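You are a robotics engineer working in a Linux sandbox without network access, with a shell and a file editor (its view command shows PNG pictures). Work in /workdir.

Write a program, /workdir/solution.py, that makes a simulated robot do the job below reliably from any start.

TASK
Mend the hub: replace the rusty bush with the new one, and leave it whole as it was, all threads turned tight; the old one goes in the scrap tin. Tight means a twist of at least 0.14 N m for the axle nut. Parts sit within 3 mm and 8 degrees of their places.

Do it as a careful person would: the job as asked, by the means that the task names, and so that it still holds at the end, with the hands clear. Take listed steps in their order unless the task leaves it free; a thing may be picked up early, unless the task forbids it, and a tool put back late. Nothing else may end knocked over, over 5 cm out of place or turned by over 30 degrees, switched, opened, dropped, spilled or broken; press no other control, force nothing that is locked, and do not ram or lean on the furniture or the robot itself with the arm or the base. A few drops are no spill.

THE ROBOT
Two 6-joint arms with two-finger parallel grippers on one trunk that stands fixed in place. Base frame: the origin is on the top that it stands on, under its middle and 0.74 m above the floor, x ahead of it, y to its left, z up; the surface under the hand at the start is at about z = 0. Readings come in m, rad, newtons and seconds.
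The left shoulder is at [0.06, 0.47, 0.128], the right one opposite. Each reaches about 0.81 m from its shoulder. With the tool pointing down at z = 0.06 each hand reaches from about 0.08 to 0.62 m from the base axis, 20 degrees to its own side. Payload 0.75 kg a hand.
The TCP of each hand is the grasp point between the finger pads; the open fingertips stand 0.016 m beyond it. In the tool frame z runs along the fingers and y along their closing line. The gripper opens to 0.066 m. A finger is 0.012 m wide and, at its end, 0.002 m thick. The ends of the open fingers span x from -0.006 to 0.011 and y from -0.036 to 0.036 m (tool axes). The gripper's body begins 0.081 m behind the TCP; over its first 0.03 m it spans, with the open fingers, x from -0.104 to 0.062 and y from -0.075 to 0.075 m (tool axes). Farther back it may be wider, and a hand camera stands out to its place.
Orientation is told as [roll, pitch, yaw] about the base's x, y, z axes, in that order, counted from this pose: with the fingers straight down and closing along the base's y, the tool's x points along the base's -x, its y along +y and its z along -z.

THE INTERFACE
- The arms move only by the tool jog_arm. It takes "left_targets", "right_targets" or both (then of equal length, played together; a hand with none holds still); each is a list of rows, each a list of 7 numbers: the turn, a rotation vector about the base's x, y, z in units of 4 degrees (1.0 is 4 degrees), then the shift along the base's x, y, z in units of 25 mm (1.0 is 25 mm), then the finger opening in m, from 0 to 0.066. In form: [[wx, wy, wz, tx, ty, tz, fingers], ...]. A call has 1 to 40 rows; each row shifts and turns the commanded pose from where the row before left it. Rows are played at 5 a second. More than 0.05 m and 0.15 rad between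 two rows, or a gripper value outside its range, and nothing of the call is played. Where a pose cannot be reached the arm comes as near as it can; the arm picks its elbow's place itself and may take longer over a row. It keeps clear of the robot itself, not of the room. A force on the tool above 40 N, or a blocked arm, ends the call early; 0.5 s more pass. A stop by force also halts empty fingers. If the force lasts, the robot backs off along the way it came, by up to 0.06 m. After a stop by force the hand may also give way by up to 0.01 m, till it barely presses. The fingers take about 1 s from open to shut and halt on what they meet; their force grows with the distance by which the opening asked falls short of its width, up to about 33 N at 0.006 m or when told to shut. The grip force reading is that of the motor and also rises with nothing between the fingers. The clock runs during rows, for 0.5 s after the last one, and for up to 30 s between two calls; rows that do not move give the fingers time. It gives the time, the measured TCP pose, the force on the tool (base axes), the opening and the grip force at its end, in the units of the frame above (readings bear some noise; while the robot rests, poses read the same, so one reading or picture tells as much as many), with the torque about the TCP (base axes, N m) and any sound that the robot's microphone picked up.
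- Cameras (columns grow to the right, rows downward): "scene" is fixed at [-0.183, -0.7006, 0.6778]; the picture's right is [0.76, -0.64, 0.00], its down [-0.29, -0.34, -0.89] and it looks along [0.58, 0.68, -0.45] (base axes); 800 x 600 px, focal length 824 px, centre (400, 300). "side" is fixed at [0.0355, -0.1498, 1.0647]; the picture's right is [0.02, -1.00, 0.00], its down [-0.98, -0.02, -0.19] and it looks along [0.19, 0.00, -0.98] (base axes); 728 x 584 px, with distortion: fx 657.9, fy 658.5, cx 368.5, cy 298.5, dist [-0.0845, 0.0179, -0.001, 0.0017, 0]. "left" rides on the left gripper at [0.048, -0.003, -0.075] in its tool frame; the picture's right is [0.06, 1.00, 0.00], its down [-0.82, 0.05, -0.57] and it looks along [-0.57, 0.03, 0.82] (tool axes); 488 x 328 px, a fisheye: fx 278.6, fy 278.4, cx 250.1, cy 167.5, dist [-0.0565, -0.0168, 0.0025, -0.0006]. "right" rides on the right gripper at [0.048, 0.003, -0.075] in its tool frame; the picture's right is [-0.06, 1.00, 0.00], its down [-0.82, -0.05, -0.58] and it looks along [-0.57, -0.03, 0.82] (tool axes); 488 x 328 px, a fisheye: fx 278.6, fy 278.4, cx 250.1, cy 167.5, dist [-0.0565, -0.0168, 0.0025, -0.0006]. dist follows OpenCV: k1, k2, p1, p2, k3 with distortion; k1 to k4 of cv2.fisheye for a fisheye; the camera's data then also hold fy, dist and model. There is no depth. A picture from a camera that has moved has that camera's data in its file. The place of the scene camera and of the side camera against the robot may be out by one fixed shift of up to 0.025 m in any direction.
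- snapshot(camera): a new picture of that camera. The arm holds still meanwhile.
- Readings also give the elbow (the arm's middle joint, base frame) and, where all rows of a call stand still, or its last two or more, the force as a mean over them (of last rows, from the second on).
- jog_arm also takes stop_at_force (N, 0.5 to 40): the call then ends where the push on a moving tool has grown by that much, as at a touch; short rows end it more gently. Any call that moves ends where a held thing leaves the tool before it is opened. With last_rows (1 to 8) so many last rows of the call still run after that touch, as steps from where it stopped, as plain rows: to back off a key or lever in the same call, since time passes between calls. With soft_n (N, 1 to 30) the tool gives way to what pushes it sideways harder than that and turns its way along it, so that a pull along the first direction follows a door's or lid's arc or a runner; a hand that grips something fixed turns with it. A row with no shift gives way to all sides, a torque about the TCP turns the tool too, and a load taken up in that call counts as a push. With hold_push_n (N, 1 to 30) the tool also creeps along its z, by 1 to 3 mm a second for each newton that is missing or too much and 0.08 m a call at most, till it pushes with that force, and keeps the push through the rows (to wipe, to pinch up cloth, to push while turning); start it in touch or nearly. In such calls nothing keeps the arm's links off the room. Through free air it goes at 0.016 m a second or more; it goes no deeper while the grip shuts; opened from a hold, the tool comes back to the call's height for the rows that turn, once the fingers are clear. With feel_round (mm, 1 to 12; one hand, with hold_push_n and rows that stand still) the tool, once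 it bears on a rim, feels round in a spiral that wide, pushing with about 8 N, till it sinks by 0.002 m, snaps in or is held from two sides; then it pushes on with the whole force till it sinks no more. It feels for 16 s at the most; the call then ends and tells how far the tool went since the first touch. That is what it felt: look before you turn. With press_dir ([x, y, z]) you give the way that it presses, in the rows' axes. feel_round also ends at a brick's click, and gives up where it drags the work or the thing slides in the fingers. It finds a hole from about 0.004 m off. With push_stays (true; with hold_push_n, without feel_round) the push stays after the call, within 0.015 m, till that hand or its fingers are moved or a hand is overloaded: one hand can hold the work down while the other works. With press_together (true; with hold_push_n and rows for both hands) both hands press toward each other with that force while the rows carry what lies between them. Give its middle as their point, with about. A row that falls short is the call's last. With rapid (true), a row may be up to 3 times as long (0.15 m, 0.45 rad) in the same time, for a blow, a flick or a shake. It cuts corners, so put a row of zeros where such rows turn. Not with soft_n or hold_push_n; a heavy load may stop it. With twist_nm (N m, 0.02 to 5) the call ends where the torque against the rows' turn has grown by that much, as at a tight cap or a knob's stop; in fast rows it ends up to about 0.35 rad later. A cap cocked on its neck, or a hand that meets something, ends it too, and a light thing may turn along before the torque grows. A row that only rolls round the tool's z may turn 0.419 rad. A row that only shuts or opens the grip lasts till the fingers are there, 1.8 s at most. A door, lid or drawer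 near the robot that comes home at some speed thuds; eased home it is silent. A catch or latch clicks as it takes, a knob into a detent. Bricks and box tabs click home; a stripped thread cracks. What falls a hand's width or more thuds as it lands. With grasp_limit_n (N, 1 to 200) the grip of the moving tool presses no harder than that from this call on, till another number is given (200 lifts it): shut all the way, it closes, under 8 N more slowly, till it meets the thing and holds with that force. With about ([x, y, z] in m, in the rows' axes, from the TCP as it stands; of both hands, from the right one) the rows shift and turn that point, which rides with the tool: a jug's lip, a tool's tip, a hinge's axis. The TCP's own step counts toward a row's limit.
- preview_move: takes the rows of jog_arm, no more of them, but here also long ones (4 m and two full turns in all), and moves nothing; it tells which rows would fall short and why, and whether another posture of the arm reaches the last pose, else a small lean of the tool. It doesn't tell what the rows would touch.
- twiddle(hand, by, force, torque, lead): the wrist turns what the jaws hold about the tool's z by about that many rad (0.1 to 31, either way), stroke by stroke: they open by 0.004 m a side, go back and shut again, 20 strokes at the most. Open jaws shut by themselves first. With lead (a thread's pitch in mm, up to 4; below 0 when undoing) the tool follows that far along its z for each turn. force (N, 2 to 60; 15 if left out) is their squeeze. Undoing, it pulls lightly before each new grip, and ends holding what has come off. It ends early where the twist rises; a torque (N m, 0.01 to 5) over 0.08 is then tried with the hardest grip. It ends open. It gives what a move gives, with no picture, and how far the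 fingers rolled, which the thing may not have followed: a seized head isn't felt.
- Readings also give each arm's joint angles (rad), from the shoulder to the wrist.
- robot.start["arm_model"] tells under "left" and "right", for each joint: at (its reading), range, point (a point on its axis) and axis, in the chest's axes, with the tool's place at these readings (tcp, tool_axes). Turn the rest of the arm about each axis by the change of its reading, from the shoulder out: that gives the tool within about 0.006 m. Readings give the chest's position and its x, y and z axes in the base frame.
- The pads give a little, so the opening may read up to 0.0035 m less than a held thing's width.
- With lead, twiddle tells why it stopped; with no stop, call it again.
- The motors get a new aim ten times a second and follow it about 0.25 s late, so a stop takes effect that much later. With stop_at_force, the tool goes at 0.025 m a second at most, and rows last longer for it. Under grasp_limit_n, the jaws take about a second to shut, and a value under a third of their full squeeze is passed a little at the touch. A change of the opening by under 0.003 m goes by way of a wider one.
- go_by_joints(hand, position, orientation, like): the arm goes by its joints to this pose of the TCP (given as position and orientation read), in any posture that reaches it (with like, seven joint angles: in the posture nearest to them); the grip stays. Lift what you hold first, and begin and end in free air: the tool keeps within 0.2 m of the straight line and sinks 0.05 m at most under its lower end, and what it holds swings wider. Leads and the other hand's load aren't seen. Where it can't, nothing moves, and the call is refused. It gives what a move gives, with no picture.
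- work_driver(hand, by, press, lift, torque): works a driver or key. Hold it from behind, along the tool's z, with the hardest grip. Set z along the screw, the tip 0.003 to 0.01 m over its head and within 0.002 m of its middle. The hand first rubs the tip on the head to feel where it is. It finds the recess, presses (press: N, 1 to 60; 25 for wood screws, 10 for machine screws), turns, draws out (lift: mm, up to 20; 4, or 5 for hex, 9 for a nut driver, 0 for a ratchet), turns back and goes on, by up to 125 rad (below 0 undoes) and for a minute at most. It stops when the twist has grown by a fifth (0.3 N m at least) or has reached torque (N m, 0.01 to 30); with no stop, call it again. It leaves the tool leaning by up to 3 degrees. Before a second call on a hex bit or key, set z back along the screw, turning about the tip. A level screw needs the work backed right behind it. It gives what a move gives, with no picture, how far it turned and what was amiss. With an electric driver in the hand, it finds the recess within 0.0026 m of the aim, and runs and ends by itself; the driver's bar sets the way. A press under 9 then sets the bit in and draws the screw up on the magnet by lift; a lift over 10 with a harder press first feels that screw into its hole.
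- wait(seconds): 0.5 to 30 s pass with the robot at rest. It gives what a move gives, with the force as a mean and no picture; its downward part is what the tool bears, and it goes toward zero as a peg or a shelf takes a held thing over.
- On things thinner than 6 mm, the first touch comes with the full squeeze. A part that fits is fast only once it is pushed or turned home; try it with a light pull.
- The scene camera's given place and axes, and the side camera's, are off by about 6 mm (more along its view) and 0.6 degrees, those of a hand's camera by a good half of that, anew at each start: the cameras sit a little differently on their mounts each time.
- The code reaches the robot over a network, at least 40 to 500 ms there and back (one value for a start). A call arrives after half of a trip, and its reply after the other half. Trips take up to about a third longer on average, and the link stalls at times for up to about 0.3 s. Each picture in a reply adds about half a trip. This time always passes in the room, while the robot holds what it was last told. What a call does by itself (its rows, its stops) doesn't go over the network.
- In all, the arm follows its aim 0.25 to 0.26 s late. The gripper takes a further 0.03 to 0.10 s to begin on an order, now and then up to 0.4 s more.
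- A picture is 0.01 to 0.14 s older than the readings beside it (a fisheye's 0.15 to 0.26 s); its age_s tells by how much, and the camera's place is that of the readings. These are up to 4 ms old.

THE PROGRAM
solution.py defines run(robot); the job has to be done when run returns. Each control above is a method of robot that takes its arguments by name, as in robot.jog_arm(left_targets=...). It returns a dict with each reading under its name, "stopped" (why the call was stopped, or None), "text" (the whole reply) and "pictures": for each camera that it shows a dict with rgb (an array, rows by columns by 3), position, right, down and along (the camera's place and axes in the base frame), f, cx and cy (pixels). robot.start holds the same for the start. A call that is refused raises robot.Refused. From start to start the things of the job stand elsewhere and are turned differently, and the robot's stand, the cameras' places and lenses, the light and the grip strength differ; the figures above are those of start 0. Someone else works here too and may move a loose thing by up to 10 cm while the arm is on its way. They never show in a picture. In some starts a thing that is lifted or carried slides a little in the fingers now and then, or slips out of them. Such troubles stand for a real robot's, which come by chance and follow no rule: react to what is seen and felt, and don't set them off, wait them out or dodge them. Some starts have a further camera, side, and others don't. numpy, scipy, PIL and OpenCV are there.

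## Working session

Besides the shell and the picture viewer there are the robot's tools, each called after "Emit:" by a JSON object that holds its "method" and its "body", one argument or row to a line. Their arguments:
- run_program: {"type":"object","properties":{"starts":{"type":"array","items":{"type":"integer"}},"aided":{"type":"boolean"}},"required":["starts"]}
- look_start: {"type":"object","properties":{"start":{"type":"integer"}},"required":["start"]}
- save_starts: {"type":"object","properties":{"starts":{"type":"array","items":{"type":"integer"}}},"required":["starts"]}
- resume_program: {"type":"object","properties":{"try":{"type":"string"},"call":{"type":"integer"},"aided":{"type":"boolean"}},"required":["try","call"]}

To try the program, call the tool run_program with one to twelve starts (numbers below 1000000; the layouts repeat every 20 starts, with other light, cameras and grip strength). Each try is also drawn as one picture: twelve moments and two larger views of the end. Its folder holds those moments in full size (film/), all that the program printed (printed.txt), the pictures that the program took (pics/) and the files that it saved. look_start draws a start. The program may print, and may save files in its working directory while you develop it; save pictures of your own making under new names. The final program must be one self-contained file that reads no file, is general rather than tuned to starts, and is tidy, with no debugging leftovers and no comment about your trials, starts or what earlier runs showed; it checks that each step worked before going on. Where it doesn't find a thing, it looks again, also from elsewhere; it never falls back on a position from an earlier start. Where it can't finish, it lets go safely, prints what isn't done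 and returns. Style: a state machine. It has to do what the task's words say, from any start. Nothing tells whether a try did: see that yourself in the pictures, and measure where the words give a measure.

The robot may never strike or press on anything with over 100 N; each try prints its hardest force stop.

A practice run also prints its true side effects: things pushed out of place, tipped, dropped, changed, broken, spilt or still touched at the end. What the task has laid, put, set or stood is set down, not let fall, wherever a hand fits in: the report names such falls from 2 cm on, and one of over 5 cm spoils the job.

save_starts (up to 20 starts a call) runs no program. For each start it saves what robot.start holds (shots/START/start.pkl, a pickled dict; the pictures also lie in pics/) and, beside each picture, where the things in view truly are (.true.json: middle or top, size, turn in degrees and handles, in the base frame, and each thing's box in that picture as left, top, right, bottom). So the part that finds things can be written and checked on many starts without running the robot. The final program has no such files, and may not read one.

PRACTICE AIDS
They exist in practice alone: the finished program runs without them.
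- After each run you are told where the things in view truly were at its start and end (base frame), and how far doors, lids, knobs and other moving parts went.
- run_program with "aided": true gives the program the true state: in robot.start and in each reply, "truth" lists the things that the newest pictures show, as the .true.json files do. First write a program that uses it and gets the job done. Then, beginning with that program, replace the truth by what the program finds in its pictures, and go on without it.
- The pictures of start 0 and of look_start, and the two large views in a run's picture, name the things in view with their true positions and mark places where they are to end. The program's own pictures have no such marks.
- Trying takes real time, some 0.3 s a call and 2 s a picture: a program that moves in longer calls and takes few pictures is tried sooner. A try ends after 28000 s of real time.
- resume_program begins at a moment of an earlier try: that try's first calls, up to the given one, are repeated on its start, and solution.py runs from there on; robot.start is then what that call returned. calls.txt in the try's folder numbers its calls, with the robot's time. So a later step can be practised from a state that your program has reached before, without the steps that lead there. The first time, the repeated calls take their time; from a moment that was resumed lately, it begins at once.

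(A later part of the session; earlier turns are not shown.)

```bash
cd /workdir; cp -r src old/src9; python3 sm.py 044; grep -n "force\b\|stopped\|above\|N " runs/044_start126/trace.txt | head -20; awk '/===== scrap_rusty/,/===== fit_new/' runs/044_start126/trace.txt | cut -c1-220
```

```text
== 044_start121
   survey@0 findloose@11 offnut@22 offspacer@115 offsprock@145 findrusty@172 scraprust@175 scraprust@202 fitnewbus@204 fitsprock@236 fitspacer@286 fitnut@326 runnutdow@370 tightennu@432 withdraw@447
   twists: twists [0.18 0.33 0.29
   seen height: 1.5
   lowered: 7.6 | -3.9 | 5.8 | 5.9 | 1.6 | -2. | -0.7 | 8.4 | 1.
   lift: -2.5/0.9 | -1.6/-7.3 | -3.0/5.5 | -1.1/5.2 | 3.5/-3.7 | 3.1/-0.6 | 4.8/-2.4 | 2.5/1.1 | 2.5/-2.1 | 2.1/-2.1 | 2.4/-2.9 | 2.7/-4.1 | -0.6/-2.1 | -1.0/-1.6 | 2.1/-1.4 | 2.8/-1.2
   seated: bush 1.0 | sprocket 0.94 | spacer 0.33 | 0.77 0.61
   rust : rust [ 0.26 -0.    0.02 -0.03]
   low: ['nut 0.61 [-0.1  0.1 -0.7] 7', 'in hand rusty bush 0.55 [ 0.1 -0', 'in hand rusty bush 0.49 [-0.2 -0', 'in hand spacer 0.63 [-0. -0.  0.', 'nut 0.6 [-0.  -0.1  8.7] 5', 'nut 0.62 [0.1 0.1 2.7] 19']
   grip worst xy 1.1 z -2.1..1.9 18
== 044_start122
   survey@0 findloose@11 offnut@22 offspacer@113 offsprock@139 findrusty@168 scraprust@171 scraprust@199 fitnewbus@201 fitsprock@231 fitspacer@278 fitnut@312 runnutdow@346 tightennu@406 withdraw@421
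   twists: twists [0.28 0.3 0.31
   seen height: 1.1
   lowered: 4.9 | 6.7 | -10.3 | 2.4 | -0.2 | -2.7 | -1. | 1.
   lift: -1.7/-5.4 | -1.1/2.9 | 3.8/0.5 | -1.1/-6.0 | 3.9/-1.8 | 4.5/-8.4 | 3.4/-2.4 | 0.1/-3.6 | -0.1/-1.6 | -1.0/0.9 | -0.0/-5.1 | 0.4/-4.5 | 0.3/-1.6 | 0.6/-1.2 | 0.2/-1.9 | 0.4/-1.0
   seated: bush 1.0 | sprocket 0.93 | spacer 0.5 | 0.95 0.54
   rust : rust [ 0.22 -0.01 -0.04 -0.1 ]
   low: ['in hand rusty bush 0.56 [ 0.2 -0']
   grip worst xy 0.8 z -1.0..2.3 19
== 044_start123
   survey@0 findloose@11 offnut@22 offspacer@126 offsprock@154 findrusty@185 scraprust@188 scraprust@217 fitnewbus@219 fitsprock@251 fitsprock@284 fitspacer@334 fitnut@366 runnutdow@400 tightennu@455 withdraw@469
   twists: twists [0.21 0.26 0.28
   seen height: 0.7
   lowered: -6.3 | 0.8 | -9.5 | 6.9 | -3.7 | -7.9 | -3.4 | -2.2 | 0.6
   lift: 0.5/-4.9 | -1.0/-5.0 | 0.6/0.4 | -1.1/-4.4 | 2.5/-5.6 | 2.0/-0.2 | 1.6/-1.0 | 0.2/2.0 | 1.5/-2.8 | 1.6/-1.5 | 0.5/-3.2 | -0.1/-4.0 | 0.9/-4.8 | 0.5/-3.6 | -0.4/-1.6 | 0.0/-1.4 | 1.2/-3.0 | -0.8/-0.2
   seated: bush 1.0 | sprocket 0.93 | spacer 0.59 | 0.95 0.55
   rust : rust [0.07 0.06 0.29 0.06]
   low: ['nut 0.6 [-0.1 -0.  -0.3] 19', 'in hand rusty bush 0.59 [ 0.4 -0', 'nut 0.64 [ 0. -0. -0.] 25']
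   grip worst xy 0.9 z -1.1..1.0 19
== 044_start124
   survey@0 findloose@11 offnut@22 offspacer@125 offsprock@154 findrusty@180 scraprust@183 scraprust@213 fitnewbus@215 fitsprock@245 fitspacer@297 fitnut@337 runnutdow@374 tightennu@450 withdraw@466
   twists: twists [0.17 0.19 0.26 0.28
   seen height: 3.1
   lowered: -6.3 | -5.9 | 5. | 0.1 | 0.1 | 0.7 | -0.6 | 2.9
   lift: -4.5/-6.0 | 1.2/3.4 | 2.0/-0.1 | 2.0/3.1 | 3.2/-7.7 | 2.2/1.1 | 1.9/-1.3 | 4.2/-2.8 | 0.4/-2.7 | -0.1/-0.8 | 5.6/-6.4 | 5.9/-4.7 | -1.7/-0.3 | -2.1/1.5 | -3.5/2.2 | -3.4/1.2
   seated: bush 0.99 | sprocket 0.93 | spacer 0.36 | 0.86 0.62
   rust : rust [ 0.18 -0.03  0.05 -0.03]
   low: ['in hand axle nut 0.64 [-0.   0.4', 'in hand rusty bush 0.62 [-0.3  0', 'in hand axle nut 0.62 [-0.1  0.1']
   grip worst xy 1.1 z -1.9..2.3 19
== 044_start125
   survey@0 findloose@11 offnut@34 offspacer@124 offsprock@152 findrusty@183 scraprust@186 scraprust@216 fitnewbus@218 fitsprock@253 fitspacer@303 fitnut@337 runnutdow@389 tightennu@453 withdraw@471
   twists: 0.24 0.19 0.25 0.27 0.35
   seen height: 2.1
   lowered: 8.4 | 6.8 | -6.8 | 8.6 | -1.1 | -2.7 | -0.2 | 7.5 | 2.1
   lift: -1.4/-1.0 | -0.6/-2.7 | 0.2/3.9 | 2.2/-2.3 | 2.2/-0.6 | 1.7/-8.4 | 0.4/0.4 | -1.3/-5.0 | 1.5/-0.8 | 2.1/-2.3 | 0.1/-4.8 | -0.3/-2.5 | 1.9/-1.2 | 1.3/-1.4 | -0.3/-0.5 | 0.8/-2.1
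   seated: bush 1.0 | sprocket 0.97 | spacer 0.48 | 0.86 0.67
   rust : rust [ 0.24 -0.01 -0.03 -0.02]
   low: ['in hand spacer 0.61 [ 0. -0.  0.', 'in hand spacer 0.63 [ 0.   0.1 -']
   grip worst xy 1.0 z -2.4..1.8 18
== 044_start126
   survey@0 findloose@11 offnut@22 offspacer@117 offsprock@145 findrusty@170 scraprust@173 scraprust@207 fitnewbus@209 fitsprock@240 fitspacer@294 fitnut@330 runnutdow@365 tightennu@433 withdraw@448
   twists: twists [0.19 0.24 0.31
   seen height: 0.8
   lowered: 10.2 | 10.7 | 4.7 | -12. | -0.6 | -2.6 | 3.3 | 0.4
   lift: -0.6/0.3 | -0.5/2.4 | -0.5/1.0 | -0.7/-4.2 | 3.5/-2.1 | 4.2/-7.1 | 3.2/-1.4 | 4.1/-3.6 | 0.1/-0.5 | 0.8/-0.3 | 3.2/-2.8 | 3.6/-4.6 | 1.2/-1.1 | 3.0/-1.0 | -0.1/-0.9 | 1.3/-1.4
   seated: bush 0.99 | sprocket 0.94 | spacer 0.32 | 0.93 0.61
   rust : rust [0.24 0.01 0.02 0.01]
   low: ['in hand rusty bush 0.5 [ 0.3 -0.']
   grip worst xy 1.1 z -2.3..2.3 18
== 044_start127
   survey@0 findloose@11 offnut@22 offspacer@116 offsprock@144 findrusty@173 scraprust@176 scraprust@203 fitnewbus@205 fitsprock@265 fitspacer@310 fitnut@346 runnutdow@378 tightennu@438 withdraw@453
   twists: twists [0.18 0.27 0.29
   seen height: 1.1
   lowered: 10.4 | -5.1 | 0.2 | 5.6 | -8.4 | -1.2 | -1.9 | -1. | 0.9
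   lift: -1.2/1.8 | -1.8/-2.7 | -0.5/1.0 | 2.2/-2.8 | 4.4/-3.3 | 7.7/-0.1 | 1.5/-1.0 | 2.2/-4.1 | -0.3/-0.9 | 0.1/0.0 | -0.5/0.3 | -0.4/-2.7 | 3.4/-5.3 | 3.7/-3.6 | -0.4/0.0 | -0.9/0.2 | -1.3/0.5 | -0.4/-1.5
   seated: bush 1.0 | sprocket 0.94 | spacer 0.31 | 0.93 0.62
   rust : rust [ 0.26 -0.01  0.07 -0.05]
   low: ['in hand rusty bush 0.63 [ 0.   0']
   grip worst xy 0.7 z -1.8..1.7 18
== 044_start128
   survey@0 findloose@11 offnut@22 offspacer@121 offsprock@148 findrusty@180 scraprust@183 scraprust@210 fitnewbus@212 fitsprock@250 fitspacer@297 fitnut@332 runnutdow@366 tightennu@416 withdraw@432
   twists: 0.09 0.21 0.2 0.29 0.29
   seen height: 1.1
   lowered: -6.9 | 2.4 | -13.3 | 9.6 | -0.4 | -3.2 | -1.7 | 0.6
   lift: 0.9/-6.0 | -2.3/0.8 | 0.0/-2.7 | 3.8/-2.6 | 3.1/-0.6 | 4.9/-8.7 | 4.9/2.6 | 3.9/-4.2 | 3.9/-2.8 | 7.7/0.1 | 0.2/-5.4 | 0.9/-3.9 | 2.8/-1.7 | 2.5/-2.9 | 0.3/-0.2 | 0.8/-2.8
   seated: bush 1.0 | sprocket 0.91 | spacer 0.52 | 0.93 0.53
   rust : rust [ 0.2  -0.01  0.01 -0.01]
   low: ['in hand rusty bush 0.6 [-0.1 -0.', 'in hand rusty bush 0.57 [0.3 0. ', 'nut 0.53 [0.2 0.1 0.3] 40']
   grip worst xy 1.7 z -1.4..0.6 18
== 044_start129
   survey@0 findloose@11 offnut@22 offspacer@127 offsprock@159 findrusty@186 scraprust@189 scraprust@216 fitnewbus@218 fitsprock@248 fitspacer@293 fitnut@328 runnutdow@365 tightennu@423 withdraw@438
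   twists: twists [0.21 0.31 0.29
   seen height: 0.6
   lowered: -9.1 | -13.8 | 2.8 | 6. | -0.9 | -0.3 | -0.8 | 0.4
   lift: -2.3/3.7 | -1.7/3.3 | -0.9/-5.5 | -2.7/-5.9 | 2.2/-1.3 | 2.3/-10.1 | 0.9/-4.0 | 1.5/-0.5 | 1.2/-1.2 | 0.2/-0.5 | 2.4/-2.9 | 3.7/-3.6 | -0.4/-0.9 | -0.7/1.1 | -0.5/-2.2 | -1.4/0.5
   seated: bush 1.0 | sprocket 0.95 | spacer 0.48 | 0.98 0.57
   rust : rust [ 0.25  0.    0.01 -0.01]
   low: ['in hand rusty bush 0.52 [-0.1 -0']
   grip worst xy 0.8 z -1.6..1.8 19
== 044_start130
   survey@0 findloose@11 offnut@26 offspacer@128 offsprock@152 findrusty@185 scraprust@188 scraprust@219 fitnewbus@221 fitsprock@256 fitspacer@302 fitnut@334 runnutdow@369 tightennu@436 withdraw@451
   twists: twists [0.22 0.29 0.34
   seen height: 3.0
   lowered: 11.2 | 11.7 | -5.7 | -1.3 | -0.2 | -2.9 | 0.3 | 2.6
   lift: -8.5/-6.7 | -5.9/4.9 | -2.1/-0.6 | -1.2/-1.4 | 3.1/-6.1 | 1.1/-9.8 | 0.6/0.3 | 3.0/1.5 | -1.0/-0.6 | -1.3/0.1 | 0.7/-4.6 | 1.3/-4.5 | -1.1/0.3 | -1.8/0.2 | -0.3/-1.9 | -0.4/-3.5
   seated: bush 1.0 | sprocket 0.94 | spacer 0.28 | 0.81 0.61
   rust : rust [ 0.22 -0.1   0.   -0.1 ]
   low: ['in hand rusty bush 0.61 [-0.  -0', 'in hand axle nut 0.64 [-0.  0. -']
   grip worst xy 1.4 z -1.9..2.2 18
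== 044_start131
   survey@0 findloose@11 offnut@22 offspacer@121 offspacer@134 offsprock@167 findrusty@198 scraprust@201 scraprust@229 fitnewbus@231 fitsprock@265 fitspacer@312 fitnut@347 runnutdow@377 tightennu@440 withdraw@457
   twists: [-0. 0.09 0.22 0.23 0.29
   seen height: 2.8
   lowered: 7.5 | 7.9 | 12.2 | 12.1 | 3.9 | 0.8 | -2.7 | 1.3 | 2.
   lift: -1.0/4.6 | -3.4/2.1 | -0.7/-0.4 | -3.2/-0.8 | 2.9/-3.6 | 3.5/2.3 | 2.6/0.8 | 5.0/-2.7 | 0.6/-1.5 | 0.2/-0.4 | 4.2/-4.9 | 4.4/-4.6 | 1.9/-3.1 | 1.7/-1.6 | 2.9/-3.0 | 1.8/-1.9
   seated: spacer 0.32 | bush 0.97 | sprocket 0.95 | spacer 0.41 | 0.77 0.63
   rust : rust [ 0.25  0.    0.   -0.01]
   low: ['recognise spacer 0.45 [-9.4 -7. ', 'in hand rusty bush 0.61 [ 0.1 -0', 'in hand rusty bush 0.46 [-0.2 -0', 'in hand spacer 0.61 [ 0.1 -0.3 -', 'nut 0.6 [-0.  -0.   0.1] 24']
   grip worst xy 1.6 z -2.2..1.5 18
== 044_start136
   survey@0 findloose@11 offnut@28 offspacer@123 offsprock@155 findrusty@187 scraprust@190 scraprust@218 fitnewbus@220 fitsprock@280 fitspacer@327 fitnut@361 runnutdow@395 tightennu@454 withdraw@469
   twists: twists [0.25 0.27 0.31
   seen height: 1.4
   lowered: -6.8 | -5.1 | -6.4 | 5. | 4.9 | 0.6 | -1.6 | -0.4 | 1.1
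   lift: -1.0/2.7 | -1.1/4.1 | 0.1/1.6 | 2.2/4.5 | 3.5/-1.9 | 3.8/-6.0 | 1.5/0.9 | 2.0/1.1 | -0.6/-0.6 | -0.8/-0.6 | 0.1/-0.6 | -0.0/-0.5 | 2.3/-4.9 | 0.6/-4.2 | -0.8/0.3 | -2.0/-0.3 | 1.1/-1.8 | 1.7/-2.9
   seated: bush 0.99 | sprocket 0.94 | spacer 0.65 | 0.83 0.59
   rust : rust [ 0.19 -0.03 -0.06 -0.08]
   low: ['in hand spacer 0.57 [0. 0. 0.] [', 'in hand spacer 0.62 [-0.1  0.1 -', 'nut 0.57 [0.2 0.  0.5] 22']
   grip worst xy 0.8 z -1.0..1.3 18
286:204 422 l [146.2 177.8  29.3] [  0.3  -0.2 -69.7] F [-2  1  4] Tz -0.03 gap 24.6  stopped in row 6 (left hand): the force on the tool passed its limit at 40 N (the readings {'stopped in row 6 (left hand)': 'the force on the tool passed its limit at 40 N (the readings are from after the stop); the commanded pose is now the measured one'} 
602:433 864 l [297.2  11.2 157.6] [ -0.    0.5 -24.1] F [-7 11 -2] Tz -0.18 gap 18.5 {'twist_nm': 0.12} stopped in row 9 (left hand): the torque grew by the amount asked; the commanded pose is n {'stopped in row 9 (left hand)': 'the torque grew by the amount asked; the commanded pose is now the measured one'} 
   # ===== scrap_rusty_bush at call 173
174 368 l [149.3 236.8 176. ] [  0.1   0.6 -69.8] F [ 2 -4 -3] Tz 0.02 gap 65.5    
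175 snap37 l
176 371 l [131.8 231.3 211.7] [  0.    0.1 -73.8] F [ 2 -4  1] Tz 0.0 gap 65.5    
177 snap38 l
   # tin [0.1439 0.1815 0.04  ] 0
178 377 l [292.6  23.6 194.8] [ -0.   -0.4 -62.6] F [-4  9 -3] Tz 0.01 gap 65.5    
179 snap39 l
   # hub 0.92 [-0.3  0.   0.4] [-0.2 -0.  -0.2]
180 379 l [293.   23.2 194.5] [  0.1  -0.2 -62.4] F [-6 10 -4] Tz 0.04 gap 45.6    
181 382 l [269.6  27.9 126. ] [  0.   -0.1 -60.4] F [-4  6 -3] Tz 0.03 gap 45.6    
182 snap40 l
   # hub 0.88 [-0.9  0.9 -1.4] [ 0.1 -0.1  0.1]
183 385 l [270.5  27.7 108.8] [ -0.1   0.1 -60.5] F [-2  2 -3] Tz -0.01 gap 45.6    
184 386 l [270.   27.3 108.6] [ -0.1  -0.  -60.2] F [-1  2  0] Tz 0.01 gap 24.4    
185 388 l [270.2  26.8 115.4] [  0.    0.2 -60.2] F [ 0 -2 -1] Tz 0.01 gap 24.4    
   # lift 3.2 [0.1, -1.5, -1.4]
186 390 l [269.7  27.7 135.5] [ -0.1   0.4 -60.2] F [ 0  0 -4] Tz 0.03 gap 24.4    
   # lift 4.1 [0.2, 0.2, -3.6]
187 snap41 l
   # in hand rusty bush 0.9 [-0.4  0.7 -0.5] [0. 0. 0.]
188 397 l [146.4 174.8  87.3] [  0.1   0.  -70. ] F [ 1 -5  1] Tz -0.03 gap 24.4    
189 snap42 l
   # in hand rusty bush 0.5 [ 0.3 -0.4  0.3] [0. 0. 0.]
   # tin under 1.0
190 399 l [146.2 175.9  63.6] [  0.1  -0.  -69.9] F [ 3 -7  0] Tz -0.03 gap 24.4    
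191 snap43 l
   # in hand rusty bush 0.68 [ 0.1 -0.6  0.3] [0. 0. 0.]
192 401 l [145.5 177.8  60.1] [  0.   -0.4 -70.1] F [ 1 -1  0] Tz -0.03 gap 24.4    
193 403 l [144.2 179.9  55.3] [ -0.2   0.2 -70. ] F [ 0 -3 -2] Tz -0.01 gap 24.4    
194 404 l [144.9 179.4  54.3] [  0.    0.2 -69.9] F [ 2 -6 -1] Tz -0.02 gap 24.4    
195 406 l [144.9 179.1  51.6] [ -0.1   0.2 -69.9] F [ 2 -4 -1] Tz -0.01 gap 24.4    
196 408 l [145.  178.   48.8] [ -0.1   0.1 -69.8] F [ 2 -7 -1] Tz -0.1 gap 24.4    
197 410 l [144.4 178.4  46. ] [ -0.1  -0.1 -69.8] F [ 0 -1  1] Tz -0.04 gap 24.4    
198 411 l [145.1 178.2  44.6] [ -0.2  -0.3 -70. ] F [-1  4  6] Tz 0.09 gap 24.7    
199 413 l [146.3 177.   42.3] [ -0.2  -0.5 -70.2] F [ 2 -4  2] Tz 0.03 gap 24.7    
200 415 l [146.  177.2  39.2] [ -0.1  -0.4 -70. ] F [-1  1  3] Tz -0.03 gap 24.7    
201 417 l [145.9 176.1  36.2] [ -0.2  -0.5 -70. ] F [0 0 2] Tz -0.05 gap 24.7    
202 419 l [146.2 176.   33.8] [ -0.1  -0.6 -70. ] F [0 1 0] Tz 0.0 gap 24.7    
203 420 l [145.6 177.1  30.5] [  0.   -0.5 -70.1] F [0 1 1] Tz -0.02 gap 24.7    
204 422 l [146.2 177.8  29.3] [  0.3  -0.2 -69.7] F [-2  1  4] Tz -0.03 gap 24.6  stopped in row 6 (left hand): the force on the tool passed its limit at 40 N (the readings {'stopped in row 6 (left hand)': 'the force on 
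205 424 l [146.  175.2  30.7] [  0.   -0.8 -69.6] F [ 1 -2  0] Tz -0.01 gap 24.6    
   # lowered [  0.9  -3.3 -12. ] [-0.7 -0.4  0.4]
206 425 l [143.9 174.6  31.1] [ -0.1  -0.8 -69.9] F [ 0 -2 -1] Tz 0.0 gap 41.7    
207 427 l [142.3 173.3  49.9] [ -0.6  -1.4 -69.9] F [ 1 -2 -3] Tz -0.04 gap 41.7    
   # ===== scrap_rusty_bush at call 207
208 431 l [132.7 228.  177.5] [ -0.4  -0.6 -73.8] F [ 1 -4 -1] Tz 0.05 gap 65.9    
209 snap44 l
   # tin [0.1453 0.1774 0.04  ] 0
   # brown 154
   # ===== fit_new_bush at call 209
```

```bash
cd /workdir; awk '/===== scrap_rusty/,/===== fit_new/' runs/044_start130/trace.txt | cut -c1-220
```

```text
   # ===== scrap_rusty_bush at call 188
189 406 l [173.4 117.2 181.7] [  0.1   0.6 -72.7] F [ 2 -6 -2] Tz 0.03 gap 66.0    
190 snap40 l
191 408 l [156.7 123.  221.2] [  0.2  -0.2 -74.5] F [ 2 -7  4] Tz -0.06 gap 66.0    
192 snap41 l
   # tin [0.1677 0.0663 0.04  ] 90
193 414 l [363.9  24.7 203.1] [ -0.   -5.7 -55.7] F [-7  9 -3] Tz 0.0 gap 66.0    
194 snap42 l
   # hub 0.92 [0.  0.1 0.1] [-0.3  0.1 -0.2]
195 416 l [363.9  24.2 202.9] [  0.3  -5.6 -55.5] F [-4  6 -2] Tz -0.02 gap 45.7    
196 419 l [350.4  23.6 126.8] [  0.    0.1 -57.5] F [-6  9 -2] Tz -0.02 gap 45.7    
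197 snap43 l
   # hub 0.88 [-0.4  0.  -1.7] [-0.   0.1 -0.1]
198 422 l [351.1  21.8 109. ] [ -0.2  -0.1 -57.2] F [ 4 -7  2] Tz -0.01 gap 45.7    
199 424 l [352.   22.3 109.4] [  0.1   0.  -57.3] F [ 6 -8  3] Tz 0.01 gap 45.7    
200 425 l [351.8  22.5 109.5] [  0.1   0.  -57.3] F [ 4 -7  2] Tz -0.05 gap 24.5    
201 427 l [352.1  21.9 118.9] [  0.1   0.1 -57.3] F [ 1 -1  0] Tz -0.02 gap 24.5    
   # lift 0.6 [1.1, -1.2, 0.3]
202 429 l [352.   22.  137.5] [  0.1   0.3 -57.2] F [ 6 -8  2] Tz 0.0 gap 24.5    
   # lift 3.0 [5.9, -8.1, 1.5]
203 snap44 l
   # in hand rusty bush 0.71 [0.1 0.1 0. ] [0. 0. 0.]
204 435 l [167.5  63.1  85. ] [  0.    0.4 -79.8] F [ 0  0 -2] Tz -0.03 gap 24.5    
205 snap45 l
   # in hand rusty bush 0.61 [-0.  -0.2  0.1] [0. 0. 0.]
   # tin under 1.0
206 438 l [167.8  63.2  64.9] [  0.1   0.1 -80.3] F [ 0 -2  0] Tz -0.01 gap 24.5    
207 snap46 l
   # in hand rusty bush 0.66 [-0.1  0.7 -0.4] [0. 0. 0.]
208 440 l [168.2  62.4  63.2] [  0.2  -0.  -79.8] F [0 3 0] Tz -0.01 gap 24.5    
209 442 l [168.1  62.7  59.1] [  0.2  -0.2 -79.9] F [ 0  1 -2] Tz 0.0 gap 24.5    
210 444 l [168.3  62.2  55.8] [  0.2   0.  -79.9] F [ 0  2 -2] Tz -0.04 gap 24.5    
211 445 l [168.2  62.9  52.6] [  0.2  -0.  -79.9] F [ 0  1 -1] Tz 0.04 gap 24.5    
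212 447 l [167.6  62.8  49.3] [  0.    0.3 -79.9] F [-1  2 -1] Tz -0.02 gap 24.5    
213 449 l [168.6  62.4  45.9] [  0.2   0.1 -80. ] F [ 1 -3 -2] Tz -0.04 gap 24.5    
214 450 l [167.7  63.   43.6] [  0.   -0.  -79.9] F [0 0 0] Tz 0.0 gap 24.5    
215 452 l [168.3  61.8  42.9] [  0.2  -0.2 -79.9] F [-1  5  6] Tz 0.04 gap 24.5    
216 454 l [167.9  61.9  41.9] [  0.1  -0.3 -79.9] F [-2  5 10] Tz 0.03 gap 24.5    
217 456 l [168.   61.6  42.4] [  0.1  -0.4 -79.9] F [ 2 -6  0] Tz 0.01 gap 24.5    
   # lowered [-0.2 -0.7 -1.3] [-0.4 -0.1  0.1]
218 457 l [168.2  62.3  42.5] [  0.2  -0.2 -80. ] F [-1  0 -2] Tz 0.01 gap 41.9    
219 459 l [168.   63.1  61.6] [  0.2  -0.1 -80. ] F [ 2 -6  0] Tz 0.01 gap 41.9    
   # ===== scrap_rusty_bush at call 219
220 463 l [155.3 119.4 186.3] [ -0.1   0.1 -75.2] F [ 2 -5  0] Tz 0.01 gap 65.6    
221 snap47 l
   # tin [0.1692 0.069  0.04  ] 90
   # brown 112
   # ===== fit_new_bush at call 221
```

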